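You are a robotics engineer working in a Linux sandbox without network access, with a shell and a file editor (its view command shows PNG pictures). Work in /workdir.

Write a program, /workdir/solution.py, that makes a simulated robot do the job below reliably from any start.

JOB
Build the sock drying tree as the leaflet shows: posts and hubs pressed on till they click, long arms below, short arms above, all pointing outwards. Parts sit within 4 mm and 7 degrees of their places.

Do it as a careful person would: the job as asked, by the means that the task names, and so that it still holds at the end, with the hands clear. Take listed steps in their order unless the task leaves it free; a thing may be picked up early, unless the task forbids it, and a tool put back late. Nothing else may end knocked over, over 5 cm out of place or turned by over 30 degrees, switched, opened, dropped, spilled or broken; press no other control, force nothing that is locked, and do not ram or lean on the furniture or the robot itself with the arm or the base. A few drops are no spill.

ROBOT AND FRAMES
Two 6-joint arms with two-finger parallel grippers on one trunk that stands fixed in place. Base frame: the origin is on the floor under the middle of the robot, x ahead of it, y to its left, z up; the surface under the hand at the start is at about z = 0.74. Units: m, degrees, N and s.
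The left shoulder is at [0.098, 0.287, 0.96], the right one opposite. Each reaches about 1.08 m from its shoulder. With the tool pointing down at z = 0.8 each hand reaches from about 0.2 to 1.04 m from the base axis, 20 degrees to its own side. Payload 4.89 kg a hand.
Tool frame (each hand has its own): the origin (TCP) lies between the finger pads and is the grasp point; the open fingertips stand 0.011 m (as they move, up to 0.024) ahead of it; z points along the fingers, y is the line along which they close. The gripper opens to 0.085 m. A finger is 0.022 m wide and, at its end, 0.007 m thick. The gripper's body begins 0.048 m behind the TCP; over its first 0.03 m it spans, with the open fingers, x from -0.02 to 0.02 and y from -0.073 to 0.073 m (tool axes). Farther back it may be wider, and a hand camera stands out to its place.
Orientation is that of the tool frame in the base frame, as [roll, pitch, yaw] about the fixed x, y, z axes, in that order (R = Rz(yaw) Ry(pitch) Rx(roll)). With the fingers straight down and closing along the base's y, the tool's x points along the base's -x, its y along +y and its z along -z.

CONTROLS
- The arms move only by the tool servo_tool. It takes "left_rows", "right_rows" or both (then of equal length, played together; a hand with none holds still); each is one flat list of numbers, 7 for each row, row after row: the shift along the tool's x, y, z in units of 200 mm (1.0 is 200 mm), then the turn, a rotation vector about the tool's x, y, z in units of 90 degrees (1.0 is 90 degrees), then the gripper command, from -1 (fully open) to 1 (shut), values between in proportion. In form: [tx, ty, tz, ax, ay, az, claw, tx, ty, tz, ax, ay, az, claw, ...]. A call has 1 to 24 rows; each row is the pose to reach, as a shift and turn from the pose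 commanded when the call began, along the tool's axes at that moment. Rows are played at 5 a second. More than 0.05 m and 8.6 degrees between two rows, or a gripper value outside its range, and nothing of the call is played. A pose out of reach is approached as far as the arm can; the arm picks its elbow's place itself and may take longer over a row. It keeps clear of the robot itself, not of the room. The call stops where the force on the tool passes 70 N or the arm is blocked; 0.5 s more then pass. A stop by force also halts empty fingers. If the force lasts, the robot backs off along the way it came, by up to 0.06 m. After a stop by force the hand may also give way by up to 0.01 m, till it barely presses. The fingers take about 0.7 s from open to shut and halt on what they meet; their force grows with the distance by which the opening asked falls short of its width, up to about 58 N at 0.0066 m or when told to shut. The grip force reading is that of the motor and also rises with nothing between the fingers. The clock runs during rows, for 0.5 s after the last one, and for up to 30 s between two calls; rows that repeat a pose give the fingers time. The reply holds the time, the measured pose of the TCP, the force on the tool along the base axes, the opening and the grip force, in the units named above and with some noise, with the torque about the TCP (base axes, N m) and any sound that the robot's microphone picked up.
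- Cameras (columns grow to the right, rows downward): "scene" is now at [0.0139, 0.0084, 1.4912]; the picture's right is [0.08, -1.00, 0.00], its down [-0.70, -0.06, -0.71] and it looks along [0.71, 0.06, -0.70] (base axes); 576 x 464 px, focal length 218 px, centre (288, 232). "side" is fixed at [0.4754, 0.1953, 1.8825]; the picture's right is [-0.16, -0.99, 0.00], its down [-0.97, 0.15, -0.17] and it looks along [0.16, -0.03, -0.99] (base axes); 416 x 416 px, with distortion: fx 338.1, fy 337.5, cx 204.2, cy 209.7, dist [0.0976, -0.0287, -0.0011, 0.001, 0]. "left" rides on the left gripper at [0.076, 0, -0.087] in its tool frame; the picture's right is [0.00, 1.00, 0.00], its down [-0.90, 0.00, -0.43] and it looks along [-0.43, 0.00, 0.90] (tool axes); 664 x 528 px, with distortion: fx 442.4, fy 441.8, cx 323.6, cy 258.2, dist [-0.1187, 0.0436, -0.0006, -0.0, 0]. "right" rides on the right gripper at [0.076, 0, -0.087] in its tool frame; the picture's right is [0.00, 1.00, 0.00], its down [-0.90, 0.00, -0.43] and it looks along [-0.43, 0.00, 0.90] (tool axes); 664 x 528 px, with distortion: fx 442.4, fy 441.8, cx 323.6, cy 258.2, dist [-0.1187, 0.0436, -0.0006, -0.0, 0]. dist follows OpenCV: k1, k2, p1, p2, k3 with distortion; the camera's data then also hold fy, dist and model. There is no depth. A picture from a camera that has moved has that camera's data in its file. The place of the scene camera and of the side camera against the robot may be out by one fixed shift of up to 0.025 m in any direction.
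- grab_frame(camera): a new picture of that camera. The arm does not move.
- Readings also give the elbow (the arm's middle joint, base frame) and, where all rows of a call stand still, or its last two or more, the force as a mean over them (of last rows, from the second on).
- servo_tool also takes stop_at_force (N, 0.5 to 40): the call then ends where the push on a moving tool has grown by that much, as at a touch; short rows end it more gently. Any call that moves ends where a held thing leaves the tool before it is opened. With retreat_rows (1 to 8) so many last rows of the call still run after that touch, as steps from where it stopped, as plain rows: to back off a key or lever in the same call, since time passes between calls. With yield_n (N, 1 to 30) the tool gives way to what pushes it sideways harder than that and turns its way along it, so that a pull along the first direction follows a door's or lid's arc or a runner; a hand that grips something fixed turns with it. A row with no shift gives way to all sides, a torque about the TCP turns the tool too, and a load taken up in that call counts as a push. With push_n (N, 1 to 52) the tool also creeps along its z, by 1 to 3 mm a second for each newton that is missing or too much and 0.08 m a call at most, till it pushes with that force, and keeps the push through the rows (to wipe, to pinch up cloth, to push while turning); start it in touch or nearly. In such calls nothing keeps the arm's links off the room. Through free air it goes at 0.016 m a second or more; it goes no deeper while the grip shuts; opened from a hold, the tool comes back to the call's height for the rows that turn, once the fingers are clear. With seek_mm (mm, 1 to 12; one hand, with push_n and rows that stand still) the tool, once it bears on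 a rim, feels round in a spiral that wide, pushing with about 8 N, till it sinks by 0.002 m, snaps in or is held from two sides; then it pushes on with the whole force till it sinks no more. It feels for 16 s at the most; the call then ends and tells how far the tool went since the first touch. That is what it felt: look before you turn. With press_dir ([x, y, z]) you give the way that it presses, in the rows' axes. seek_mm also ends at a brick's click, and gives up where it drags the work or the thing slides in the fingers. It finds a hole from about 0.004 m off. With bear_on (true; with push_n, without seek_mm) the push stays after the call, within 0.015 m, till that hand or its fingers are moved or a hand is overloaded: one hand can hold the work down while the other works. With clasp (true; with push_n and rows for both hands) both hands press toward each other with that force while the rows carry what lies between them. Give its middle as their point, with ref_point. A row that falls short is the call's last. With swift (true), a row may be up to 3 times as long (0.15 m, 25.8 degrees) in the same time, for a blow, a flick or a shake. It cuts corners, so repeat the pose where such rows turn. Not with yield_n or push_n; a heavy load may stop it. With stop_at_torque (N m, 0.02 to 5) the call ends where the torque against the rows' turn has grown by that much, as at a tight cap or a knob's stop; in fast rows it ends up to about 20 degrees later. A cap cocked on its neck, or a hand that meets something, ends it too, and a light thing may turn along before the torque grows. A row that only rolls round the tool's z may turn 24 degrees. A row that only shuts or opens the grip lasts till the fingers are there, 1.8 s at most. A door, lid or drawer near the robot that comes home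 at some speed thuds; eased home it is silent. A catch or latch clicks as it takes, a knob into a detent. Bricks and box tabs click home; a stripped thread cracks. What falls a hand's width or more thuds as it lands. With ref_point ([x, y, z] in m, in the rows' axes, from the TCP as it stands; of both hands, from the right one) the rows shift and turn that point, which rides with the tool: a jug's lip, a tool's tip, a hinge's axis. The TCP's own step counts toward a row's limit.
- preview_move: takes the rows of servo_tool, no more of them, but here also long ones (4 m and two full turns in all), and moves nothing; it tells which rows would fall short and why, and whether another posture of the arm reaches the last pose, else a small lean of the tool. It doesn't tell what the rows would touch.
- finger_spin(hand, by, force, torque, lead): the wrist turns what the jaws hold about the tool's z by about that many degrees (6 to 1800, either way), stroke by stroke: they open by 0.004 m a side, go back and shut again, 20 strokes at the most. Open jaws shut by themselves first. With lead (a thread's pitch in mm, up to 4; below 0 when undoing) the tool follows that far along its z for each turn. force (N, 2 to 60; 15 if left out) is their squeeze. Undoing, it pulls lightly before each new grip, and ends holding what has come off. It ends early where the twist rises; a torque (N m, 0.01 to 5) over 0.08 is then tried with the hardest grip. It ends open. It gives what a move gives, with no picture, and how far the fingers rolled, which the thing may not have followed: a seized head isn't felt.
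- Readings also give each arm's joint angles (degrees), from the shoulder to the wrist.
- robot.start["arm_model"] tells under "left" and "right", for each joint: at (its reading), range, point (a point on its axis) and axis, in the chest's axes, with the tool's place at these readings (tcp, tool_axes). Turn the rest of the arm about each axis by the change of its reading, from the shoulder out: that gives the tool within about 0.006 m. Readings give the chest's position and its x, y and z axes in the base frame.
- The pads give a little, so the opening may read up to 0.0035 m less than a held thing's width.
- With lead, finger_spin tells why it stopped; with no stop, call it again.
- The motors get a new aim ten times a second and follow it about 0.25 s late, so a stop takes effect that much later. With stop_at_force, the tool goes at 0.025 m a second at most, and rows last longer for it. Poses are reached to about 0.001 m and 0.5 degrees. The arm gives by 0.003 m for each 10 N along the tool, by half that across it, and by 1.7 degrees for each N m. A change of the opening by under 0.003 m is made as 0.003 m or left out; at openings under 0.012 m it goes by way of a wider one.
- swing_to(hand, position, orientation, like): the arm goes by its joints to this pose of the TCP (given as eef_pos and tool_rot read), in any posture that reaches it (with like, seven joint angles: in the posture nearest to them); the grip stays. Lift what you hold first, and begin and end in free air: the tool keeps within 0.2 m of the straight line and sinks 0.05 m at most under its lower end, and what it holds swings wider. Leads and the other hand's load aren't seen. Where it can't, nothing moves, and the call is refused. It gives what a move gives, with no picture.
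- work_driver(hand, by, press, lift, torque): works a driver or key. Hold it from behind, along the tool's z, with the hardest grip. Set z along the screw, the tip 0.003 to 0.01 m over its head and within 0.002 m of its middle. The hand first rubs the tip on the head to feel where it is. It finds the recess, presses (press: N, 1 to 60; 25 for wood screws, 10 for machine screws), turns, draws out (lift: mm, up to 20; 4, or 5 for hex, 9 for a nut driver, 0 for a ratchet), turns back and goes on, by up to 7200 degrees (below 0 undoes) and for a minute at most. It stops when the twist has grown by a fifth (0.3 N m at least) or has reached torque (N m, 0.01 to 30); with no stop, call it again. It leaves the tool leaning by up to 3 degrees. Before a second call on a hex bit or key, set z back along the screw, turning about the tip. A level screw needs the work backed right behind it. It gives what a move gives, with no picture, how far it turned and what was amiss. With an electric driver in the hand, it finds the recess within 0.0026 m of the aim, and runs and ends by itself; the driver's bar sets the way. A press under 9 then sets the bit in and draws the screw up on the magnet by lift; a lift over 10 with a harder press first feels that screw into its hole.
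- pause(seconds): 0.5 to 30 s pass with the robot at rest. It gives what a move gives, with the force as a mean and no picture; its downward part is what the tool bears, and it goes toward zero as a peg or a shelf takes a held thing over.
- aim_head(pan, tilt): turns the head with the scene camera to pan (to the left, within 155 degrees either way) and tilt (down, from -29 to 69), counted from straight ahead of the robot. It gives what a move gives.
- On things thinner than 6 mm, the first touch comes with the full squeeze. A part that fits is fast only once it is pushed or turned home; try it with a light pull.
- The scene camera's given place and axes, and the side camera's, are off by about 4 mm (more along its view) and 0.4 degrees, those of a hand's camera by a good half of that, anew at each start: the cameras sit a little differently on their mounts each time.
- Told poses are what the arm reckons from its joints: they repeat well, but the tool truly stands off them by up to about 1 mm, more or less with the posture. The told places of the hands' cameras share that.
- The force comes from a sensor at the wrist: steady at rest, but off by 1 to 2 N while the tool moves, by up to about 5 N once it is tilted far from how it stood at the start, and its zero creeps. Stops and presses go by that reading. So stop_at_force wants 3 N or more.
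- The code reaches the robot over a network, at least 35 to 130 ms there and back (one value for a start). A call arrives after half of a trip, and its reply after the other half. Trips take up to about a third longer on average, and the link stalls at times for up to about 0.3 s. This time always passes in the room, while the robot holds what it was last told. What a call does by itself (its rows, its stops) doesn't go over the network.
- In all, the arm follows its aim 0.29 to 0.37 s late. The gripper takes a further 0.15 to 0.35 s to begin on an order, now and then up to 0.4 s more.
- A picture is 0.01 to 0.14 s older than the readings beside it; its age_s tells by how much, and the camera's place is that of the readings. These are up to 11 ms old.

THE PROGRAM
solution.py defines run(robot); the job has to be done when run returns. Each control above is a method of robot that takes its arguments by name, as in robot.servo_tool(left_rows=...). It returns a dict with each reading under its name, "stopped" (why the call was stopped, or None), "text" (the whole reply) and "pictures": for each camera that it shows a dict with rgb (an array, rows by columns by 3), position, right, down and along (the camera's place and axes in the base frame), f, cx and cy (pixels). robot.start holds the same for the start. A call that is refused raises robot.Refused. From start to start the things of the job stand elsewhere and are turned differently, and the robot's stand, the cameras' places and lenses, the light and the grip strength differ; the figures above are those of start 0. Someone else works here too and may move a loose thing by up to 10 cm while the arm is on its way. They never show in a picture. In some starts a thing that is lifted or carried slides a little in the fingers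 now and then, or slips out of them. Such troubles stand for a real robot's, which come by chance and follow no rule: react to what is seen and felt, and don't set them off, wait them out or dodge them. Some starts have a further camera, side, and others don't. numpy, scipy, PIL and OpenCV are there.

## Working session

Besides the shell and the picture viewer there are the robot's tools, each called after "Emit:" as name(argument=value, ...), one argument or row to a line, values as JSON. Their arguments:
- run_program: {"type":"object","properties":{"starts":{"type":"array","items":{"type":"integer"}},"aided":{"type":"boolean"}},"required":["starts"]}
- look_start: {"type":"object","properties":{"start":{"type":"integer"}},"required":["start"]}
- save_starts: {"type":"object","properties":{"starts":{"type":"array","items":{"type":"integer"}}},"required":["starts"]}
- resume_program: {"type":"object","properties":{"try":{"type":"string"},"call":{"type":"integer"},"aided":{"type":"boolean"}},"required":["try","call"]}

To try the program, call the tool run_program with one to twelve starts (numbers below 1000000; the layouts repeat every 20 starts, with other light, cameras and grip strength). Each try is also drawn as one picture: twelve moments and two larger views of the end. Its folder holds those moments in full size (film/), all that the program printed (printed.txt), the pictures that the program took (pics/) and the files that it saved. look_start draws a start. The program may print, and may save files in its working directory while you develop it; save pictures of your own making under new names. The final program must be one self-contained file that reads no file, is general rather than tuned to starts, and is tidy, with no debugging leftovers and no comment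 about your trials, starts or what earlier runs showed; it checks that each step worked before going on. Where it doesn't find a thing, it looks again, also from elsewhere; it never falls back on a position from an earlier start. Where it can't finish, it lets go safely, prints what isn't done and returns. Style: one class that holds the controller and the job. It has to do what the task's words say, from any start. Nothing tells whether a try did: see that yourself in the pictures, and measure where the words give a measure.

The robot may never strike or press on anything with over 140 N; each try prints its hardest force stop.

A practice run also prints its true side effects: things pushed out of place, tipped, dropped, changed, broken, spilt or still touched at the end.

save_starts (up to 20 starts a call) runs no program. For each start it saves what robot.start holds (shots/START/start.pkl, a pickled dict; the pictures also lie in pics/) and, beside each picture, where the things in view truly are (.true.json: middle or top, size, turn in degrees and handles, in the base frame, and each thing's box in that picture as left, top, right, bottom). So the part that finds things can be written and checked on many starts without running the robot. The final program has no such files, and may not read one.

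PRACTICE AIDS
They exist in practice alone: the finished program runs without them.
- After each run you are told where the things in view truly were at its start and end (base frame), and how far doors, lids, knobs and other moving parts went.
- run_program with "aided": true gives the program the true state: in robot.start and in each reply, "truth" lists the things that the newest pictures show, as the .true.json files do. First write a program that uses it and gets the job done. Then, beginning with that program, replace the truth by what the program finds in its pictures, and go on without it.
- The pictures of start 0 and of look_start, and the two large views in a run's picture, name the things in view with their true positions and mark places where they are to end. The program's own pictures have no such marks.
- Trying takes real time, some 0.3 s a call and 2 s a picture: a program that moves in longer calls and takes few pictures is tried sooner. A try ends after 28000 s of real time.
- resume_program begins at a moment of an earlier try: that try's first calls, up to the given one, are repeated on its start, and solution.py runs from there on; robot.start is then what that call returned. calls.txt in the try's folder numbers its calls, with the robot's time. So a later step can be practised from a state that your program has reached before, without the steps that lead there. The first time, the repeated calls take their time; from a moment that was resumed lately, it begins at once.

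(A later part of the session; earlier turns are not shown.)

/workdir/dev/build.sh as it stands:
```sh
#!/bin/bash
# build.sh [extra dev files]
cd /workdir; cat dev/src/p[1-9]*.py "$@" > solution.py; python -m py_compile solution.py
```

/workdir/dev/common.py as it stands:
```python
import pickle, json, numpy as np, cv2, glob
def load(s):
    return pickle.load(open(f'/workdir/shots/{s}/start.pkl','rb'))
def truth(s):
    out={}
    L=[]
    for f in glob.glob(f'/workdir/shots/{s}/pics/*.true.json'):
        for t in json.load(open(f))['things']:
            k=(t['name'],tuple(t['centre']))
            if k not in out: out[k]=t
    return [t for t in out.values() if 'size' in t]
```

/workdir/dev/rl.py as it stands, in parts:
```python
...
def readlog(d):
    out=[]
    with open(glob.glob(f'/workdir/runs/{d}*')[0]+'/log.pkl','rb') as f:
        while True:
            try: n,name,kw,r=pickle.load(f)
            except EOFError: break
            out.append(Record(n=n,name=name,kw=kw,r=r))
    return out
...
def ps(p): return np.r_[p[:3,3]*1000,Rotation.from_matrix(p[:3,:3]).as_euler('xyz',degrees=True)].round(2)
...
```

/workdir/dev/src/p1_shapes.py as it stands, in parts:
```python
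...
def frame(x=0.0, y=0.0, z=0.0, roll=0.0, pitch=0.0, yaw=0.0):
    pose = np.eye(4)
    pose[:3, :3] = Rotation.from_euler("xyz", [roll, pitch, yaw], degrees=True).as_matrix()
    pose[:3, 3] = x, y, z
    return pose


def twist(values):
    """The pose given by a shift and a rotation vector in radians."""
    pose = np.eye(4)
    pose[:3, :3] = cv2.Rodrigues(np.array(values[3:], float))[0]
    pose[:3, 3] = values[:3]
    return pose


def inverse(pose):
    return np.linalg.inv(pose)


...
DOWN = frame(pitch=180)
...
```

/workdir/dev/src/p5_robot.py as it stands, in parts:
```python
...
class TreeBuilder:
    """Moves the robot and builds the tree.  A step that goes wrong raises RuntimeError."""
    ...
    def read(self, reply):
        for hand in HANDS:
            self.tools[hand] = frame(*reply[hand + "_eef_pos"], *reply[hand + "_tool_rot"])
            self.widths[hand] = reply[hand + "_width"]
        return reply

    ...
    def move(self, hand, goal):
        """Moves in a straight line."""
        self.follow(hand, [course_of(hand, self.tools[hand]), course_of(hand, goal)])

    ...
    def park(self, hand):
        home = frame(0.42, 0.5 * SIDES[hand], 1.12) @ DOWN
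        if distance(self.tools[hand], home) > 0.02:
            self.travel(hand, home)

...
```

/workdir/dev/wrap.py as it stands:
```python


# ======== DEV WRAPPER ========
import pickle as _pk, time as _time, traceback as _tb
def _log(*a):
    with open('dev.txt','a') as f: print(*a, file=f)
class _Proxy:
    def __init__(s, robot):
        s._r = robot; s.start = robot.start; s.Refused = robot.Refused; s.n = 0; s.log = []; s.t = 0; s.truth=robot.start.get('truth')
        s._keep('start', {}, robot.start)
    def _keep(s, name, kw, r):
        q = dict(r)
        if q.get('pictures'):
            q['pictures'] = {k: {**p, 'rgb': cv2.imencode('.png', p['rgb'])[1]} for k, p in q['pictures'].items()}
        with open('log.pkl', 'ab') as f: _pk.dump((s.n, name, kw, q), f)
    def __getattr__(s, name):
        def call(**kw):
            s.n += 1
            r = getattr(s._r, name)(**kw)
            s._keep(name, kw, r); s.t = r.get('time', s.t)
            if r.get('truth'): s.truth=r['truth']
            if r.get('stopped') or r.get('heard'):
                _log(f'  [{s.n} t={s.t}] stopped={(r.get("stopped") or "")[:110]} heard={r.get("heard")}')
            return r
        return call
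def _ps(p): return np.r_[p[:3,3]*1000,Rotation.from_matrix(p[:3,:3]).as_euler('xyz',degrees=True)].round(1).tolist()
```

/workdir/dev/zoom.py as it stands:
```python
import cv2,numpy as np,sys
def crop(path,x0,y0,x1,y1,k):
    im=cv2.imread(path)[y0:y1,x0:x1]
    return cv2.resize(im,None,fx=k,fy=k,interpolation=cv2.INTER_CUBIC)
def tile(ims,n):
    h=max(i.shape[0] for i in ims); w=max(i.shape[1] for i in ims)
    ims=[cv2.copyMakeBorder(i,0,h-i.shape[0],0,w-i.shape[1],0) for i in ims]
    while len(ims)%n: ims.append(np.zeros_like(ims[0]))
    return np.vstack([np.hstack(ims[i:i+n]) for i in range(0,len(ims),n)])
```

```bash
cd /workdir; cat runs/010_start1/dev.txt | cut -c1-170 | grep -v "^  File\|^    " | tail -62; echo; cat runs/010_start2/dev.txt | cut -c1-170 | grep -v "^  File\|^    "| tail -18
```

```text
  [64] sight foot [590.1, 174.6, 739.8, -0.0, -0.0, 59.3] sc 0.90 f 0.97 v 0.90 
  [64] calibrate foot [590.1, 175.0, 739.8, -0.0, -0.0, 59.2] sc 0.89 f 0.98 v 1.00 [0.2, -0.7, -0.6, -0.1, -0.1, 0.1]
[64 t=160.7] pick left thick post 0
  [67] sight thick post [809.0, 293.5, 740.0, 0.0, 0.0, -102.7] sc 0.68 f 0.94 v 1.00 
  [69] sight thick post [809.1, 293.9, 740.0, 0.0, -0.0, -102.7] sc 0.65 f 0.88 v 1.00 
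  [77] load thick post [-0.5, 0.2, 0.5, -0.1, 0.4, 0.0] sc 0.90 f 0.85 v 0.91 
  [77] sight foot [589.7, 175.0, 739.9, 0.0, -0.0, 59.1] sc 0.90 f 0.95 v 0.81 
  [79] load thick post [-0.5, 0.2, 0.5, 0.2, 0.1, 0.0] sc 0.98 f 0.89 v 0.92 
  [79] sight foot [589.7, 174.9, 739.9, 0.0, -0.0, 59.3] sc 0.90 f 0.96 v 0.81 
  [81 t=195.1] stopped=stopped in row 14 (left hand): the force on the tool changed by as much as was asked; the commanded pose now l heard=None
  [81] touch thick post -0.2
  [82] push thick post -0.4
  [83 t=199.2] stopped= heard=snap
  [83] press 20 thick post -1.5
[86 t=203.8] pick left middle hub 0
  [88] sight middle hub [489.7, -76.5, 740.0, 0.0, -0.0, 5.1] sc 0.81 f 0.99 v 1.00 
  [90] sight middle hub [489.4, -76.4, 740.0, 0.0, -0.0, 5.1] sc 0.82 f 0.99 v 1.00 
  [97] load middle hub [-0.0, 0.2, 0.6, 0.2, -0.4, 0.1] sc 0.88 f 0.87 v 0.95 
  [97] sight foot [589.6, 175.0, 739.9, 0.0, -0.0, 59.1] sc 0.96 f 0.93 v 0.80 
  [99] load middle hub [-0.0, -0.0, 0.0, 0.1, 0.0, 0.0] sc 0.88 f 0.89 v 0.95 
  [99] sight foot [589.7, 174.8, 739.9, -0.0, -0.0, 59.3] sc 0.96 f 0.95 v 0.80 
  [101 t=228.7] stopped=stopped in row 13 (left hand): the force on the tool changed by as much as was asked; the commanded pose now l heard=None
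  [101] touch middle hub 1.5
  [102] push middle hub 1.4
  [103] press 20 middle hub 1.2
  [104 t=234.9] stopped= heard=snap
  [104] press 35 middle hub 0.3
[107 t=239.3] pick left long arm 4 0
  [109] sight long arm 4 [740.0, 359.8, 740.0, 0.0, -0.0, 90.0] sc 0.91 f 0.94 v 1.00 
  [111] sight long arm 4 [739.8, 359.5, 740.0, 0.0, 0.0, 90.0] sc 0.91 f 0.93 v 0.93 
  [118] load long arm 4 [0.4, 0.1, 0.4, 0.0, -0.1, 0.2] sc 0.68 f 0.91 v 0.59 
  [118] sight foot [590.6, 174.6, 740.0, 0.0, 0.0, 59.2] sc 0.88 f 0.90 v 0.99 
  [120] load long arm 4 [-0.2, -0.0, 0.3, 0.0, -0.0, 0.0] sc 0.68 f 0.92 v 0.59 
  [120] sight foot [590.7, 174.5, 740.0, 0.0, 0.0, 59.2] sc 0.87 f 0.92 v 0.99 
  [122 t=261.1] stopped=stopped in row 4 (left hand): the force on the tool changed by as much as was asked; the commanded pose now li heard=None
  [122] touch long arm 4 21.0
  [123] push long arm 4 20.8
  [124 t=267.4] stopped=stopped in row 7 (left hand): it sank and bears again, or is held from two sides; the commanded pose is now th heard=None
  [124] seek long arm 4 2.2
[126 t=270.3] pick left long arm 1 0
  [129] sight long arm 1 [516.7, 482.2, 740.0, 0.0, -0.0, 7.7] sc 0.92 f 0.98 v 1.00 
  [131] sight long arm 1 [516.0, 481.8, 740.0, 0.0, -0.0, 7.7] sc 0.91 f 0.95 v 0.93 
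  [138] load long arm 1 [-0.5, 0.1, 0.5, -0.1, -0.6, 0.2] sc 0.78 f 0.85 v 0.58 
  [138] sight foot [589.8, 175.7, 740.0, -0.0, 0.0, 59.2] sc 0.85 f 0.88 v 0.96 
  [140] load long arm 1 [-0.6, -0.0, 0.5, -0.0, -0.1, 0.0] sc 0.78 f 0.92 v 0.58 
  [140] sight foot [589.9, 175.8, 740.1, -0.0, 0.0, 59.2] sc 0.85 f 0.89 v 0.96 
  [142 t=299.8] stopped=stopped in row 13 (left hand): the force on the tool changed by as much as was asked; the commanded pose now l heard=None
  [142] touch long arm 1 1.1
  [143] push long arm 1 0.9
[146 t=306.4] pick left long arm 2 0
  [148] sight long arm 2 [480.7, 335.2, 740.0, 0.0, -0.0, -0.5] sc 0.92 f 0.98 v 1.00 
  [150] sight long arm 2 [480.0, 335.8, 740.0, 0.0, 0.0, -0.5] sc 0.90 f 0.97 v 0.93 
  [158] load long arm 2 [-1.0, 0.1, 0.5, -0.0, -0.1, 0.2] sc 0.52 f 0.86 v 0.58 
  [158] sight foot [590.3, 175.4, 740.0, -0.0, 0.0, 59.2] sc 0.82 f 0.90 v 0.92 
  [160] load long arm 2 [-0.7, -0.0, 0.4, 0.0, 0.0, 0.0] sc 0.52 f 0.89 v 0.58 
  [160] sight foot [590.2, 175.5, 740.1, 0.0, 0.0, 59.2] sc 0.82 f 0.91 v 0.92 
  [162 t=332.9] stopped=stopped in row 5 (left hand): the force on the tool changed by as much as was asked; the commanded pose now li heard=None
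  [162] touch long arm 2 19.6
  [163] push long arm 2 7.8
Traceback (most recent call last):
RuntimeError: the long arm did not go home


  [89] touch middle hub 1.7
  [90] push middle hub 1.6
  [91] press 20 middle hub 1.4
  [92 t=201.8] stopped= heard=snap
  [92] press 35 middle hub 0.7
[95 t=207.0] pick left long arm 2 0
  [97] sight long arm 2 [527.5, 411.6, 740.0, -0.0, -0.0, 30.8] sc 0.91 f 0.98 v 1.00 
  [99] sight long arm 2 [527.1, 411.7, 740.0, -0.0, 0.0, 30.8] sc 0.90 f 0.96 v 0.93 
  [106] load long arm 2 [-1.0, 0.4, 0.5, 0.1, 0.2, 0.1] sc 0.79 f 0.81 v 0.58 
  [106] sight foot [715.1, -76.6, 740.1, -0.0, -0.0, 30.2] sc 0.88 f 0.79 v 0.98 
  [108] load long arm 2 [-0.8, 0.0, 0.4, 0.1, 0.1, 0.0] sc 0.79 f 0.81 v 0.58 
  [108] sight foot [715.2, -76.5, 740.1, -0.0, -0.0, 30.2] sc 0.88 f 0.78 v 0.98 
  [110 t=232.0] stopped=stopped in row 5 (left hand): the force on the tool changed by as much as was asked; the commanded pose now li heard=None
  [110] touch long arm 2 19.6
  [111] push long arm 2 3.5
Traceback (most recent call last):
RuntimeError: the long arm did not go home
```

```bash
cd /workdir; cat > dev/t6.py <<'E'
from rl import *
import sys
L=readlog(sys.argv[1])
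a,b=int(sys.argv[2]),int(sys.argv[3])
ref=None
for e in L[a:b+1]:
    r=e.r
    if e.name!='servo_tool': print(e.n,e.name); continue
    h='left' if 'left_rows' in e.kw else 'right'
    T=frame(*r[h+'_eef_pos'],*r[h+'_tool_rot'])
    if ref is None: ref=T
    d=inverse(ref)@T
    print(e.n,r['time'],ps(d),'F',(T[:3,:3].T@np.array(r[h+'_ft_force'])).round(1),'M',(T[:3,:3].T@np.array(r[h+'_torque'])).round(3),r[h+'_width'],{k:v for k,v in e.kw.items() if 'rows' not in k and k!='press_dir'})
E
cd dev; python t6.py 010_start1 119 125; python t6.py 010_start1 139 144;  python t6.py 010_start1 159 163; python t6.py 010_start2 107 111; python t6.py 010_start1 110 116;
```

```text
119 258.2 [-0. -0. -0. -0.  0. -0.] F [-0.6  1.3 -0.1] M [0.192 0.131 0.01 ] 0.0116 {}
120 grab_frame
121 259.8 [1.23 0.31 3.7  0.4  0.4  0.5 ] F [ 0.1  1.3 -0.1] M [0.19  0.026 0.001] 0.0116 {}
122 261.1 [1.38 0.56 6.2  0.4  0.5  0.5 ] F [-0.6  0.4 -1.8] M [0.049 0.122 0.01 ] 0.0116 {'stop_at_force': 4}
123 263.2 [1.3  0.03 6.4  0.1  0.7  0.6 ] F [-1.3  2.2 -7.6] M [0.138 0.348 0.042] 0.0116 {'push_n': 8}
124 267.4 [-0.35  0.11 25.    0.3  -1.8  -0.11] F [-0.1  0.4 -1. ] M [0.013 0.12  0.019] 0.0116 {'push_n': 8, 'seek_mm': 3}
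125 268.8 [-0.35  0.11 25.    0.3  -1.8  -0.11] F [-0.2  0.  -0.7] M [ 0.035  0.06  -0.001] 0.034 {}
139 294.6 [-0.  0.  0.  0.  0. -0.] F [-0.3 -0.4  0.1] M [-0.064  0.05  -0.01 ] 0.0116 {}
140 grab_frame
141 296.2 [ 0.36  0.82  3.1  -0.1   0.7  -0.5 ] F [-0.1 -0.8 -0.5] M [-0.137  0.022 -0.012] 0.0116 {}
142 299.8 [-0.6  -0.28 25.7   0.3   0.5   0.  ] F [-0.8 -0.6 -0.3] M [-0.095  0.115  0.008] 0.0116 {'stop_at_force': 4}
143 301.8 [-0.71 -0.45 25.9   0.2   0.6   0.  ] F [ -1.3  -0.2 -10.5] M [-0.17   0.38   0.026] 0.0116 {'push_n': 8}
144 303.9 [-0.62 -0.5  25.9   0.2   0.6   0.  ] F [-0.4 -0.5  0.2] M [-0.074  0.032 -0.001] 0.0344 {}
159 329.8 [0. 0. 0. 0. 0. 0.] F [-0.6 -0.  -0.1] M [-0.037  0.115 -0.001] 0.0116 {}
160 grab_frame
161 331.4 [ 0.57  0.6   2.9  -0.7  -0.1   0.  ] F [-1.  -0.2  0.1] M [-0.073  0.171 -0.019] 0.0116 {}
162 332.9 [-0.03  0.4   7.1  -0.6  -0.1   0.  ] F [-2.2 -1.2 -0.3] M [-0.063  0.188 -0.039] 0.0116 {'stop_at_force': 4}
163 335.0 [ 0.05  0.63 18.9  -0.6  -0.2   0.  ] F [-3.6  0.  -1.4] M [ 0.153  0.142 -0.06 ] 0.0116 {'push_n': 8}
107 228.8 [ 0.  0.  0. -0.  0.  0.] F [-0.3 -0.4  0.2] M [-0.058  0.059 -0.009] 0.0115 {}
108 grab_frame
109 230.4 [ 1.53 -0.4   3.29 -0.    0.    0.  ] F [-0.6 -1.  -0.4] M [-0.14   0.081 -0.019] 0.0115 {}
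110 232.0 [ 0.55 -0.07  7.7   0.   -0.1  -0.  ] F [-1.  -0.2  0.5] M [-0.017  0.048 -0.01 ] 0.0115 {'stop_at_force': 4}
111 234.1 [ 0.82  0.22 23.8  -0.2   0.2   0.  ] F [-3.8 -0.9 -1.1] M [-0.063  0.068 -0.009] 0.0115 {'push_n': 8}
110 244.1 [-0.  0.  0. -0.  0. -0.] F [ 0.5  0.7 -0.5] M [ 0.12 -0.07  0.  ] 0.034 {}
111 grab_frame
112 245.6 [ 1.   -0.29  4.9  -0.4  -0.   -0.1 ] F [ 0.6  0.5 -1.6] M [ 0.09 -0.09 -0.  ] 0.034 {}
113 247.9 [ 0.2  -1.03 39.6   0.   -0.   -0.1 ] F [ 0.9  1.2 -0.6] M [ 0.19 -0.13  0.01] 0.034 {'stop_at_force': 7}
114 249.2 [-0.6  -0.03 39.7   0.   -0.   -0.1 ] F [ 0.6  0.4 -0.9] M [ 0.08 -0.1   0.01] 0.034 {}
115 250.8 [-0.6  -0.03 39.8   0.   -0.   -0.1 ] F [ 0.6  0.6 -0.5] M [ 0.1  -0.11  0.  ] 0.0116 {}
116 252.3 [ -0.7   -0.43 -19.5    0.    -0.    -0.1 ] F [0.6 0.4 0.7] M [ 0.06 -0.06  0.02] 0.0116 {}
```

```bash
cd /workdir; cat > dev/t7.py <<'E'
from rl import *
import sys
L=readlog(sys.argv[1]); a,b=int(sys.argv[2]),int(sys.argv[3]); h=sys.argv[4]
r=L[0].r
C=frame(*r[h+'_eef_pos'],*r[h+'_tool_rot']); J=np.array(r[h+'_joint angles'])
for e in L[1:b+1]:
    r=e.r
    if e.name!='servo_tool' or h+'_rows' not in e.kw: continue
    row=np.array(e.kw[h+'_rows'][-7:-1])*([.2]*3+[np.pi/2]*3)
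    C0=C; C=C@twist(row)
    T=frame(*r[h+'_eef_pos'],*r[h+'_tool_rot']); J2=np.array(r[h+'_joint angles'])
    if e.n>=a: print(e.n,len(e.kw[h+'_rows'])//7,'mv',((C[:3,3]-C0[:3,3])*1000).round(1),'err',((T[:3,3]-C[:3,3])*1000).round(1),np.degrees(Rotation.from_matrix(T[:3,:3]@C[:3,:3].T).as_rotvec()).round(1),'dJ',(J2-J).round(1),(r['stopped'] or '')[-60:])
    J=J2
    if r['stopped'] or 'push_n' in e.kw: C=T
E
cd dev; python t7.py 010_start1 1 82 left; python - <<'E'
from rl import *
L=readlog('010_start1')
print(L[122].r['text']); print(L[123].r['text'])
E
```

```text
2 12 mv [  28.  -242.3  135.3] err [ 0.1 -0.1 -0.3] [-0.  -0.1 -0.2] dJ [ 28.4   2.8   0.  -18.4  -1.3   4.3  27.7] 
4 8 mv [-0.1 -0.1  0.4] err [-0.3  0.2 -0.4] [ 0.2 -0.   0. ] dJ [ -3.1  14.9   0.  -25.5 -38.6  -7.5  -2.6] 
6 12 mv [  0.6 299.9  -1.2] err [ 0.2 -0.3 -0.1] [0.2 0.  0.3] dJ [-29.2  -9.2   0.   11.9   2.8   6.8 -28.3] 
8 8 mv [-0.2  0.3  0.8] err [-0.1 -0.1 -0. ] [ 0.1 -0.2  0. ] dJ [ -4.4 -16.8   0.   24.5  35.5  -8.8  -4.6] 
10 8 mv [-159.9   59.7   -9.5] err [ 0.2 -0.4 -0.3] [ 0.  -0.1 -0. ] dJ [-14.1 -13.7   0.    6.7 -21.4   5.2 -14.5] 
20 18 mv [ 191.8 -349.6 -226.2] err [ 0.2 -0.2 -0.2] [-0.   0.2 -0.1] dJ [ 47.2  44.2   0.  -10.8  33.2  -0.1 110.1] 
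22 17 mv [-27.3 116.4 -44.2] err [ 0.2 -0.4  0.1] [-0.1  0.   0.1] dJ [-11.3  -4.1   0.   14.4  10.9   0.1 -87.8] 
24 4 mv [  0.8  -1.1 -35.3] err [ 0.6 -0.3 -0.2] [-0.1 -0.1  0.3] dJ [0.1 4.  0.  1.3 5.2 0.  0.1] 
26 3 mv [-0.6 -0.1 -4.6] err [ 0.2 -0.1 -0. ] [-0.2 -0.2 -0. ] dJ [ 0.   0.4  0.   0.3  0.7 -0.1 -0.5] 
27 8 mv [ -0.1   0.1 -35.2] err [ 0.6 -0.4 -0.1] [ 0.2 -0.3  0.2] dJ [0.3 4.2 0.  0.8 4.8 0.5 0.8] 
28 3 mv [-0.2  0.2  0.1] err [ 0.5 -0.1 -0.2] [0.  0.  0.3] dJ [-0.4 -0.1  0.  -0.1 -0.5 -0.5 -0.4] 
29 2 mv [0. 0. 0.] err [ 0.6 -0.1 -0.3] [ 0.   0.  -0.2] dJ [ 0.   0.1  0.   0.   0.   0.  -0.5] 
30 4 mv [-0.   0.1 60. ] err [ 0.   0.1 -0.3] [ 0.   0.  -0.2] dJ [ 0.  -6.8  0.  -1.9 -8.7  0.   0. ] 
31 21 mv [155.  126.6   0.2] err [ 0.3 -0.1 -0.2] [ 0.2  0.1 -0.1] dJ [-11.1  14.3   0.  -24.1  -9.5   0.3 -86.9] 
33 4 mv [  0.7  -0.3 -53.1] err [ 0.4  0.3 -0.1] [-0.2  0.1  0. ] dJ [0.1 4.5 0.  1.5 6.1 0.  0. ] 
34 11 mv [ -0.8   0.4 -10. ] err [ 0.6 -0.2  2.9] [-0.2  0.1  0.1] dJ [0.1 0.6 0.  0.2 0.8 0.4 0.1] ose now lies on the row's line, as far along as the tool got
35 2 mv [0. 0. 0.] err [0. 0. 0.] [0. 0. 0.] dJ [0. 0. 0. 0. 0. 0. 0.] 
36 4 mv [-0.  0. 40.] err [-0.2 -0.1 -0.1] [0. 0. 0.] dJ [ 0.  -3.4  0.  -1.  -4.6  0.   0. ] 
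38 17 mv [ -66.1 -126.3   25. ] err [-0.5 -0.  -0.6] [ 0.1 -0.1 -0.1] dJ [10.8 -7.3  0.   8.3  1.2 -0.2 99.4] 
39 19 mv [ -65.6 -126.    25.8] err [-0.5 -0.3 -1.6] [ 0.3 -0.2 -0.3] dJ [ 12.6  -4.1   0.    2.1  -1.9  -0.1 101.4] 
41 4 mv [ -0.4  -0.3 -34.5] err [-1.3  0.1 -0.8] [ 0.2 -0.3 -0.1] dJ [-0.1  2.8  0.   1.8  4.6 -0.5  0.9] 
43 3 mv [ 0.6 -0.3 -5.9] err [-0.5  0.5 -1.3] [-0.  -0.4 -0.1] dJ [-0.1  0.7  0.   0.1  0.8  0.  -0.1] 
44 7 mv [ -0.9   0.2 -34.4] err [-0.3  0.1 -1.3] [ 0.3  0.1 -0.1] dJ [0.2 3.4 0.  0.6 3.4 0.3 0.2] 
45 3 mv [ 0.   0.4 -0.1] err [-0.4 -0.2 -1.1] [ 0.1 -0.  -0.1] dJ [-0.1 -0.2  0.   0.6  1.1 -0.3 -0.1] 
46 2 mv [-0. -0.  0.] err [-0.4 -0.1 -0.9] [ 0.1 -0.  -0.2] dJ [ 0.   0.   0.   0.   0.   0.  -0.1] 
47 5 mv [ 0.   0.1 60. ] err [-0.8  0.5 -1. ] [ 0.1 -0.  -0.1] dJ [-0.1 -5.7  0.  -2.1 -7.9  0.   0. ] 
48 12 mv [-17.   34.4   0.1] err [-0.7 -0.  -1.1] [ 0.2 -0.1  0.1] dJ [ -2.7  -3.2   0.    5.2   2.    0.4 -31. ] 
50 4 mv [  0.3  -0.2 -53.7] err [-0.2  0.3 -1.2] [ 0.3 -0.2 -0.2] dJ [-0.2  5.3  0.   2.1  7.5 -0.4 -0.7] 
51 10 mv [-0.6  0.5 -9.6] err [-0.1 -0.   2.4] [ 0.5 -0.2 -0.4] dJ [0.  0.7 0.  0.2 0.8 0.  0.1] ose now lies on the row's line, as far along as the tool got
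52 2 mv [0. 0. 0.] err [-0.1 -0.  -0. ] [0. 0. 0.] dJ [ 0.   0.   0.   0.  -0.1  0.   0. ] 
53 4 mv [ 0.  0. 40.] err [-0.4 -0.   0.2] [-0.  0.  0.] dJ [ 0.  -4.2  0.  -1.4 -5.5  0.   0. ] 
55 17 mv [ -5.  -10.8  27.6] err [0.5 0.5 0.1] [-0.3  0.2  0.2] dJ [  1.   -2.5   0.   -1.4  -4.1  -0.2 -86.1] 
56 19 mv [ -6.1 -10.9  27.9] err [ 0.3  0.4 -0. ] [-0.5  0.2  0.1] dJ [  1.3  -2.5   0.   -1.3  -3.7   0.2 -86.3] 
58 14 mv [24.6  1.6  0.2] err [-0.4  0.6  0. ] [-0.3  0.2  0.4] dJ [-0.5  2.4  0.  -3.7 -1.1  0.5 59.9] 
60 12 mv [-1.6 20.7  0. ] err [-0.1  0.8  0.1] [-0.2  0.3  0.1] dJ [-2.  -1.1  0.   1.7  0.4 -0.1 57.6] 
61 14 mv [-2.1 20.7 -0.2] err [-0.2  0.7 -0.2] [-0.1 -0.   0.1] dJ [-2.  -1.3  0.   2.1  1.1  0.  58.1] 
63 7 mv [-13.3 -28.8 116. ] err [ 0.2  1.3 -0.1] [-0.2  0.   0.1] dJ [  2.9  -7.3   0.   -9.3 -16.9  -0.3   2.9] 
65 16 mv [115.3  78.1 -49.5] err [-0.1  1.  -0.4] [-0.3  0.2  0.3] dJ [ -8.7  13.    0.  -10.5   2.3   0.  -92.5] 
66 18 mv [115.4  78.5 -49. ] err [-0.5  1.5 -1.4] [-0.5  0.2  0.4] dJ [ -6.6  15.3   0.  -17.3  -1.9  -0.1 -90.6] 
68 4 mv [ -0.4  -0.6 -35.2] err [-0.5  1.5 -0.7] [-0.2 -0.2  0.4] dJ [0.3 1.6 0.  2.7 4.9 0.5 0.2] 
70 3 mv [-0.1  0.1 -5.5] err [-0.4  1.1 -0.7] [-0.3 -0.   0.4] dJ [-0.2  0.5  0.  -0.1 -0.2 -0.5 -0.2] 
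71 7 mv [ -0.6   0.9 -34.8] err [-0.2  1.9 -0.5] [-0.5 -0.1  0.4] dJ [-0.1  2.1  0.   1.7  3.9  0.  -0.1] 
72 3 mv [-0.2 -1.  -0.2] err [-1.1  1.5 -1.1] [-0.2 -0.  -0.1] dJ [ 0.2  0.   0.   0.1  0.1  0.5 -0.2] 
73 2 mv [0. 0. 0.] err [-1.1  1.5 -1. ] [-0.2 -0.  -0.1] dJ [0. 0. 0. 0. 0. 0. 0.] 
74 5 mv [ 0.  -0.2 60. ] err [-0.3  1.8 -0.6] [-0.2 -0.  -0.1] dJ [ 0.  -3.5  0.  -3.2 -6.8  0.   0. ] 
75 16 mv [-102.7  -57.8   -0.2] err [ 0.1  1.5 -0.2] [-0.2 -0.1  0.1] dJ [  4.7 -11.5   0.   19.7   8.3  -0.1  86. ] 
76 18 mv [-103.4  -57.1   -0.2] err [ 0.1  0.8 -0. ] [-0.4 -0.   0. ] dJ [ 6.  -9.6  0.  14.9  5.2 -0.4 86.9] 
78 4 mv [-20.6 -34.8 -10.8] err [-0.7  0.5  0.2] [-0.4  0.  -0.1] dJ [4.  0.2 0.  1.8 2.3 0.6 4. ] 
80 3 mv [ 0.5 -0.6 -2.6] err [-0.1  0.6  0.4] [-0.6 -0.1  0.2] dJ [ 0.1  0.3  0.  -0.1  0.2  0.   0.6] 
81 14 mv [ -0.6   0.7 -26.1] err [0.4 0.2 2.2] [-0.4 -0.1  0.5] dJ [0.1 2.2 0.  1.1 3.2 0.3 0.1] ose now lies on the row's line, as far along as the tool got
82 7 mv [ 0. -0. -0.] err [ 0.3 -0.2 -0.2] [0. 0. 0.] dJ [0.  0.1 0.  0.  0.  0.1 0.1] 
time: 261.1
left_eef_pos: [0.5455, 0.201, 0.9048]
left_tool_rot: [-179.8, -0.5, -30.8]
left_ft_force: [-0.7, 0.0, 1.8]
left_torque: [-0.02, -0.13, -0.01]
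left_width: 0.0116
left_grip_force: 54.7
left_joint angles: [9.7, 12.9, 0.0, 112.8, 126.1, 90.0, 158.9]
left_elbow: [0.152, 0.397, 1.3741]
right_eef_pos: [0.4192, -0.4991, 1.1189]
right_tool_rot: [-179.9, 0.2, 179.8]
right_ft_force: [-0.3, 0.3, 0.6]
right_torque: [-0.04, -0.06, 0.01]
right_width: 0.0852
right_grip_force: 0.1
right_joint angles: [-33.8, -20.7, 0.0, 110.3, 89.8, 90.0, -33.6]
right_elbow: [-0.0611, -0.3312, 1.358]
left joints allow a turn about the tool's z of: [330.0, -10.0]
chest position: [0.0001, 0.0001, 0.96]
chest axes: [[1.0, 0.0, 0.0], [0.0, 1.0, 0.0], [0.0, 0.0, 1.0]]
head pan, tilt: [5.7, 49.6]
stopped in row 4 (left hand): the force on the tool changed by as much as was asked; the commanded pose now lies on the row's line, as far along as the tool got
time: 263.2
left_eef_pos: [0.5457, 0.2015, 0.9046]
left_tool_rot: [179.9, -0.7, -30.9]
left_ft_force: [-2.3, -1.2, 7.6]
left_mean force: [-1.93, -0.92, 6.54]
left_torque: [-0.06, -0.37, -0.04]
left_width: 0.0116
left_grip_force: 54.8
left_joint angles: [9.5, 12.8, 0.0, 112.9, 126.3, 89.6, 158.5]
left_elbow: [0.1521, 0.3982, 1.3741]
right_eef_pos: [0.4191, -0.4992, 1.1189]
right_tool_rot: [-179.9, 0.2, 179.8]
right_ft_force: [-0.1, -0.2, 0.4]
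right_mean force: [-0.23, -0.1, 0.58]
right_torque: [0.04, -0.03, 0.01]
right_width: 0.0852
right_grip_force: 0.0
right_joint angles: [-33.8, -20.7, 0.0, 110.3, 89.8, 90.0, -33.6]
right_elbow: [-0.0611, -0.3312, 1.358]
left joints allow a turn about the tool's z of: [330.0, -10.0]
chest position: [-0.0, 0.0001, 0.96]
chest axes: [[1.0, 0.0, 0.0002], [0.0, 1.0, 0.0001], [-0.0002, -0.0001, 1.0]]
head pan, tilt: [5.7, 49.6]
```

```bash
cd /workdir; cat > dev/x_prec.py <<'E'
def run(robot):
    b = TreeBuilder(_Proxy(robot)); h='left'; rng=np.random.default_rng(0)
    for x,y,yaw in ((0.55,0.2,150),(0.75,0.0,30)):
        b.park('right')
        b.move(h, frame(x,y,1.05,yaw=yaw)@DOWN)
        b.move(h, frame(x,y,1.0,yaw=yaw)@DOWN)
        ref=b.tools[h].copy(); C=np.zeros(3)
        def step(d,n=1,hold=2,**o):
            rows=[]
            for k in list(np.arange(1,n+1)/n)+[1]*hold: rows+=[*(np.array(d)*k/200),0,0,0,-1]
            b.read(b.robot.servo_tool(left_rows=[float(v) for v in rows],**o)); C[:]+=d
            p=np.array(_ps(inverse(ref)@b.tools[h])); _log(d,n,hold,o,'err',(p[:3]-C).round(1),p[3:])
        for _ in range(4): step([0,0,3])
        for _ in range(2): step([0,0,0])
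        for d in ([.3,0,0],[.3,0,0],[.3,0,0],[-.3,0,0],[-.3,0,0],[-.6,0,0],[0,.5,0],[0,.5,0],[0,-.5,0],[0,-.5,0]): step(d)
        for _ in range(2): step([0,0,3])
        for _ in range(3): step([0,0,6],3,0,stop_at_force=4)
        step([0,0,-30],2)
        for _ in range(3): step([0,0,6],3,0,stop_at_force=4)
E
dev/build.sh dev/wrap.py dev/x_prec.py
```

```text
(no output)
```

Emit:
run_program(
  starts=[1],
  aided=true,
)

```text
start 1: the program ran to its end; ended at 85 s after 57 calls; force stops 0; side effects: none; picture: runs/011_start1/film.png
truly, at the start (base frame, m): round foot middle [0.608, 0.14, 0.761], turned -2.0 degrees; long arm middle [0.564, 0.335, 0.757], turned 0.0 degrees; long arm middle [0.536, 0.277, 0.757], turned 167.0 degrees; long arm middle [0.599, 0.493, 0.757], turned 8.0 degrees; long arm middle [0.6, 0.376, 0.757], turned -4.0 degrees; short arm middle [0.661, -0.023, 0.757], turned 44.0 degrees; short arm middle [0.622, -0.33, 0.757], turned -158.0 degrees; short arm middle [0.501, -0.203, 0.757], turned 134.0 degrees; short arm middle [0.728, -0.198, 0.757], turned -153.0 degrees; thick post middle [0.816, 0.325, 0.79], turned -102.0 degrees; middle hub middle [0.49, -0.077, 0.763], turned 95.0 degrees; thin post middle [0.802, 0.262, 0.79], turned -147.0 degrees; knob hub middle [0.887, -0.304, 0.766], turned -89.0 degrees; post holder middle [0.809, 0.294, 0.752], turned -102.0 degrees; leaflet middle [0.966, 0.04, 0.873], turned -92.0 degrees
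truly, at the end (base frame, m): round foot middle [0.608, 0.14, 0.761], turned -2.0 degrees; long arm middle [0.564, 0.335, 0.757], turned 0.0 degrees; long arm middle [0.536, 0.277, 0.757], turned 167.0 degrees; long arm middle [0.599, 0.493, 0.757], turned 8.0 degrees; long arm middle [0.6, 0.376, 0.757], turned -4.0 degrees; short arm middle [0.661, -0.023, 0.757], turned 44.0 degrees; short arm middle [0.622, -0.33, 0.757], turned -158.0 degrees; short arm middle [0.501, -0.203, 0.757], turned 134.0 degrees; short arm middle [0.728, -0.198, 0.757], turned -153.0 degrees; thick post middle [0.816, 0.325, 0.79], turned -102.0 degrees; middle hub middle [0.49, -0.077, 0.763], turned 95.0 degrees; thin post middle [0.802, 0.262, 0.79], turned -147.0 degrees; knob hub middle [0.887, -0.304, 0.766], turned -89.0 degrees; leaflet middle [0.966, 0.04, 0.873], turned -92.0 degrees; brown carton back bottom flap middle [0.46, -0.741, 0.865], turned to 0.1 degrees (shut 90.0, open 0.0); post holder middle [0.809, 0.294, 0.752], turned -102.0 degrees
truly, parts that move: brown carton back bottom flap turns from 90 (shut) to 0 (open) degrees: 0.1 at the start, 0.1 to 0.1 on the way, 0.1 at the end; brown carton back wall turns from 90 (shut) to 0 (open) degrees: 90 at the start, 90 to 90 on the way, 90 at the end
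```

```bash
cd /workdir; cat $(ls -d runs/* | tail -1)/dev.txt
```

```text
[0, 0, 3] 1 2 {} err [0.  0.1 0. ] [-0.  0.  0.]
[0, 0, 3] 1 2 {} err [ 0.1 -0.   0.3] [-0.  0.  0.]
[0, 0, 3] 1 2 {} err [-0.1 -0.2  0.4] [-0.  0.  0.]
[0, 0, 3] 1 2 {} err [-0.2  0.1  0.5] [-0.  0.  0.]
[0, 0, 0] 1 2 {} err [-0.2  0.1  0.4] [-0.  0.  0.]
[0, 0, 0] 1 2 {} err [-0.2  0.1  0.4] [-0.  0.  0.]
[0.3, 0, 0] 1 2 {} err [-0.5  0.1  0.4] [-0.  0.  0.]
[0.3, 0, 0] 1 2 {} err [-0.8  0.1  0.4] [-0.  0.  0.]
[0.3, 0, 0] 1 2 {} err [-1.1  0.1  0.4] [-0.  0.  0.]
[-0.3, 0, 0] 1 2 {} err [-0.8  0.1  0.4] [-0.  0.  0.]
[-0.3, 0, 0] 1 2 {} err [-0.5  0.1  0.4] [-0.  0.  0.]
[-0.6, 0, 0] 1 2 {} err [0.1 0.1 0.4] [-0.  0.  0.]
[0, 0.5, 0] 1 2 {} err [-0.6  0.2  0.5] [-0.  0.  0.]
[0, 0.5, 0] 1 2 {} err [-0.6 -0.3  0.5] [-0.  0.  0.]
[0, -0.5, 0] 1 2 {} err [-0.6  0.2  0.5] [-0.  0.  0.]
[0, -0.5, 0] 1 2 {} err [-0.6  0.7  0.5] [-0.  0.  0.]
[0, 0, 3] 1 2 {} err [-0.5 -0.8  0.6] [-0.  0.  0.]
[0, 0, 3] 1 2 {} err [-0.3 -0.7 -0.4] [-0.  0.  0.]
[0, 0, 6] 3 0 {'stop_at_force': 4} err [ 0.  -0.5 -0.2] [-0.  0.  0.]
[0, 0, 6] 3 0 {'stop_at_force': 4} err [-0.4 -0.4  0.1] [-0.  0.  0.]
[0, 0, 6] 3 0 {'stop_at_force': 4} err [-0.3 -0.6 -0.1] [-0.  0.  0.]
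[0, 0, -30] 2 2 {} err [-0.2 -0.6  0.5] [-0.2 -0.4 -0.5]
[0, 0, 6] 3 0 {'stop_at_force': 4} err [-0.4 -0.6  0.1] [-0.2 -0.3 -0.5]
[0, 0, 6] 3 0 {'stop_at_force': 4} err [-0.1 -0.7  0.2] [-0.2 -0.4 -0.5]
[0, 0, 6] 3 0 {'stop_at_force': 4} err [-0.3 -0.5  0.1] [-0.2 -0.4 -0.5]
[0, 0, 3] 1 2 {} err [ 0.3 -0.1  0. ] [ 0.  0. -0.]
[0, 0, 3] 1 2 {} err [ 0.1 -0.   0.4] [ 0.  0. -0.]
[0, 0, 3] 1 2 {} err [-0.   0.   0.4] [ 0.  0. -0.]
[0, 0, 3] 1 2 {} err [-0.1  0.2  0.4] [ 0.  0. -0.]
[0, 0, 0] 1 2 {} err [-0.1  0.2  0.4] [ 0.  0. -0.]
[0, 0, 0] 1 2 {} err [-0.1  0.2  0.4] [ 0.  0. -0.]
[0.3, 0, 0] 1 2 {} err [ 0.2 -0.7  0.5] [ 0.  0. -0.]
[0.3, 0, 0] 1 2 {} err [-0.2 -0.8  0.5] [ 0.  0. -0.]
[0.3, 0, 0] 1 2 {} err [ 0.6 -0.4  0.5] [ 0.  0. -0.]
[-0.3, 0, 0] 1 2 {} err [-0.1 -0.7  0.5] [ 0.  0. -0.]
[-0.3, 0, 0] 1 2 {} err [ 0.2 -0.7  0.5] [ 0.  0. -0.]
[-0.6, 0, 0] 1 2 {} err [0.4 0.3 0.5] [ 0.  0. -0.]
[0, 0.5, 0] 1 2 {} err [ 0.5 -0.1  0.4] [ 0.  0. -0.]
[0, 0.5, 0] 1 2 {} err [ 0.5 -0.6  0.4] [ 0.  0. -0.]
[0, -0.5, 0] 1 2 {} err [ 0.5 -0.1  0.4] [ 0.  0. -0.]
[0, -0.5, 0] 1 2 {} err [0.5 0.4 0.4] [ 0.  0. -0.]
[0, 0, 3] 1 2 {} err [0.3 0.3 0.4] [ 0.  0. -0.]
[0, 0, 3] 1 2 {} err [0.2 0.1 0.4] [ 0.  0. -0.]
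[0, 0, 6] 3 0 {'stop_at_force': 4} err [ 0.3  0.2 -0.1] [-0.1  0.  -0. ]
[0, 0, 6] 3 0 {'stop_at_force': 4} err [0.2 0.1 0.4] [ 0.  0. -0.]
[0, 0, 6] 3 0 {'stop_at_force': 4} err [ 0.1 -0.   0.6] [-0.1  0.  -0. ]
[0, 0, -30] 2 2 {} err [ 0.3 -0.1  0.7] [ 0.  0. -0.]
[0, 0, 6] 3 0 {'stop_at_force': 4} err [0.2 0.  0. ] [-0.1  0.  -0. ]
[0, 0, 6] 3 0 {'stop_at_force': 4} err [ 0.3 -0.1  0.4] [ 0.  0. -0.]
[0, 0, 6] 3 0 {'stop_at_force': 4} err [ 0.3 -0.1  0.8] [-0.1  0.  -0. ]
```

```bash
cd /workdir/dev; python t6.py 010_start1 80 87; python t6.py 010_start1 100 108; python - <<'E'
from rl import *
L=readlog('010_start1')
for n in (84,85,86,105,106,107,144,145,146): print(n, np.array(L[n].kw['left_rows'][-7:]).round(3)*[200,200,200,90,90,90,1], L[n].r['text'].split('\n')[-1][:200])
E
```

```text
80 191.4 [-0.  0. -0.  0.  0. -0.] F [ 1.6 -0.8 -0.2] M [-0.095 -0.222  0.021] 0.0188 {}
81 195.1 [-0.04  0.28 24.3  -0.3  -0.3   0.  ] F [ 1.6 -0.2 -1.2] M [ 0.057 -0.08  -0.011] 0.0188 {'stop_at_force': 4}
82 197.1 [-0.02 -0.08 24.5  -0.3  -0.3   0.  ] F [ 1.3  0.5 -7.2] M [ 0.016 -0.032 -0.01 ] 0.0188 {'push_n': 8}
83 199.2 [-0.32  0.57 25.6  -0.1  -0.1   0.  ] F [  1.8   5.8 -20.2] M [ 0.034 -0.02  -0.03 ] 0.0188 {'push_n': 20}
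84 201.3 [-0.31  0.79 25.7  -0.1  -0.2   0.  ] F [ 1.5  0.4 -0.2] M [ 0.074 -0.229 -0.001] 0.0456 {}
85 202.8 [-0.67  0.7  -6.   -0.4  -0.6   0.5 ] F [ 1.4 -0.4 -0.8] M [-0.025 -0.218  0.029] 0.0456 {}
86 203.8 [  0.48  -0.02 -15.    -0.1   -0.2    0.  ] F [ 0.3  0.5 -0.5] M [ 0.09  -0.064  0.029] 0.0456 {}
87 207.1 [265.4  -39.6   28.02   0.57   0.52  54.1 ] F [-0.3 -1.  -1. ] M [-0.154  0.035  0.019] 0.0852 {}
100 225.5 [-0.  0.  0.  0.  0.  0.] F [0.3 0.2 0.5] M [ 0.028 -0.051  0.02 ] 0.0588 {}
101 228.7 [-0.01  0.88 20.81  0.2   0.4   0.  ] F [ 1.   0.1 -1.2] M [ 0.028 -0.168 -0.01 ] 0.0588 {'stop_at_force': 4}
102 230.8 [ 0.01  0.52 20.9   0.3   0.3   0.  ] F [ 1.5  0.7 -7. ] M [-0.025 -0.218 -0.011] 0.0588 {'push_n': 8}
103 232.8 [-0.04  0.44 21.1   0.4   0.3   0.  ] F [  2.4   0.3 -19.2] M [-0.092 -0.155 -0.021] 0.0588 {'push_n': 20}
104 234.9 [ 0.08  0.24 22.    0.2   0.3   0.  ] F [  5.9   5.9 -34.3] M [-0.411 -0.221 -0.014] 0.0588 {'push_n': 35}
105 236.8 [-0.35 -0.09 22.    0.2   0.2   0.  ] F [ 0.8 -0.1 -0.2] M [-0.005 -0.125 -0.01 ] 0.0852 {}
106 238.2 [-0.21  1.42 -2.19  0.2   0.2   0.  ] F [ 0.6  0.  -0.3] M [ 0.016 -0.091  0.02 ] 0.0852 {}
107 239.3 [ -0.12  -0.13 -18.5    0.2    0.2    0.  ] F [ 0.5  0.1 -0.4] M [-0.01  -0.076  0.02 ] 0.0852 {}
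108 242.4 [-264.15  -16.11   45.03    0.49    0.12  -31.2 ] F [-0.2  1.5 -0.7] M [0.26  0.022 0.01 ] 0.034 {}
84 [ 0.    -0.     0.    -0.     0.     0.    -0.059] head pan, tilt: [5.7, 49.6]
85 [ -0.4    -0.    -40.     -0.     -0.      0.     -0.059] head pan, tilt: [5.7, 49.6]
86 [-0.     0.    -8.4    0.27   0.36  -0.54  -0.059] head pan, tilt: [5.7, 49.6]
105 [ 0.  0.  0. -0. -0.  0. -1.] head pan, tilt: [5.7, 49.6]
106 [  0.2   0.2 -40.   -0.   -0.    0.   -1. ] head pan, tilt: [5.7, 49.6]
107 [ -0.   -1.2 -15.8  -0.   -0.    0.   -1. ] head pan, tilt: [5.7, 49.6]
144 [ 0.  -0.   0.  -0.  -0.   0.   0.2] head pan, tilt: [5.7, 49.6]
145 [  0.6  -0.2 -40.   -0.   -0.    0.    0.2] head pan, tilt: [5.7, 49.6]
146 [-0.6  -0.8  -3.4   0.09 -0.    0.    0.2 ] head pan, tilt: [5.7, 49.6]
```

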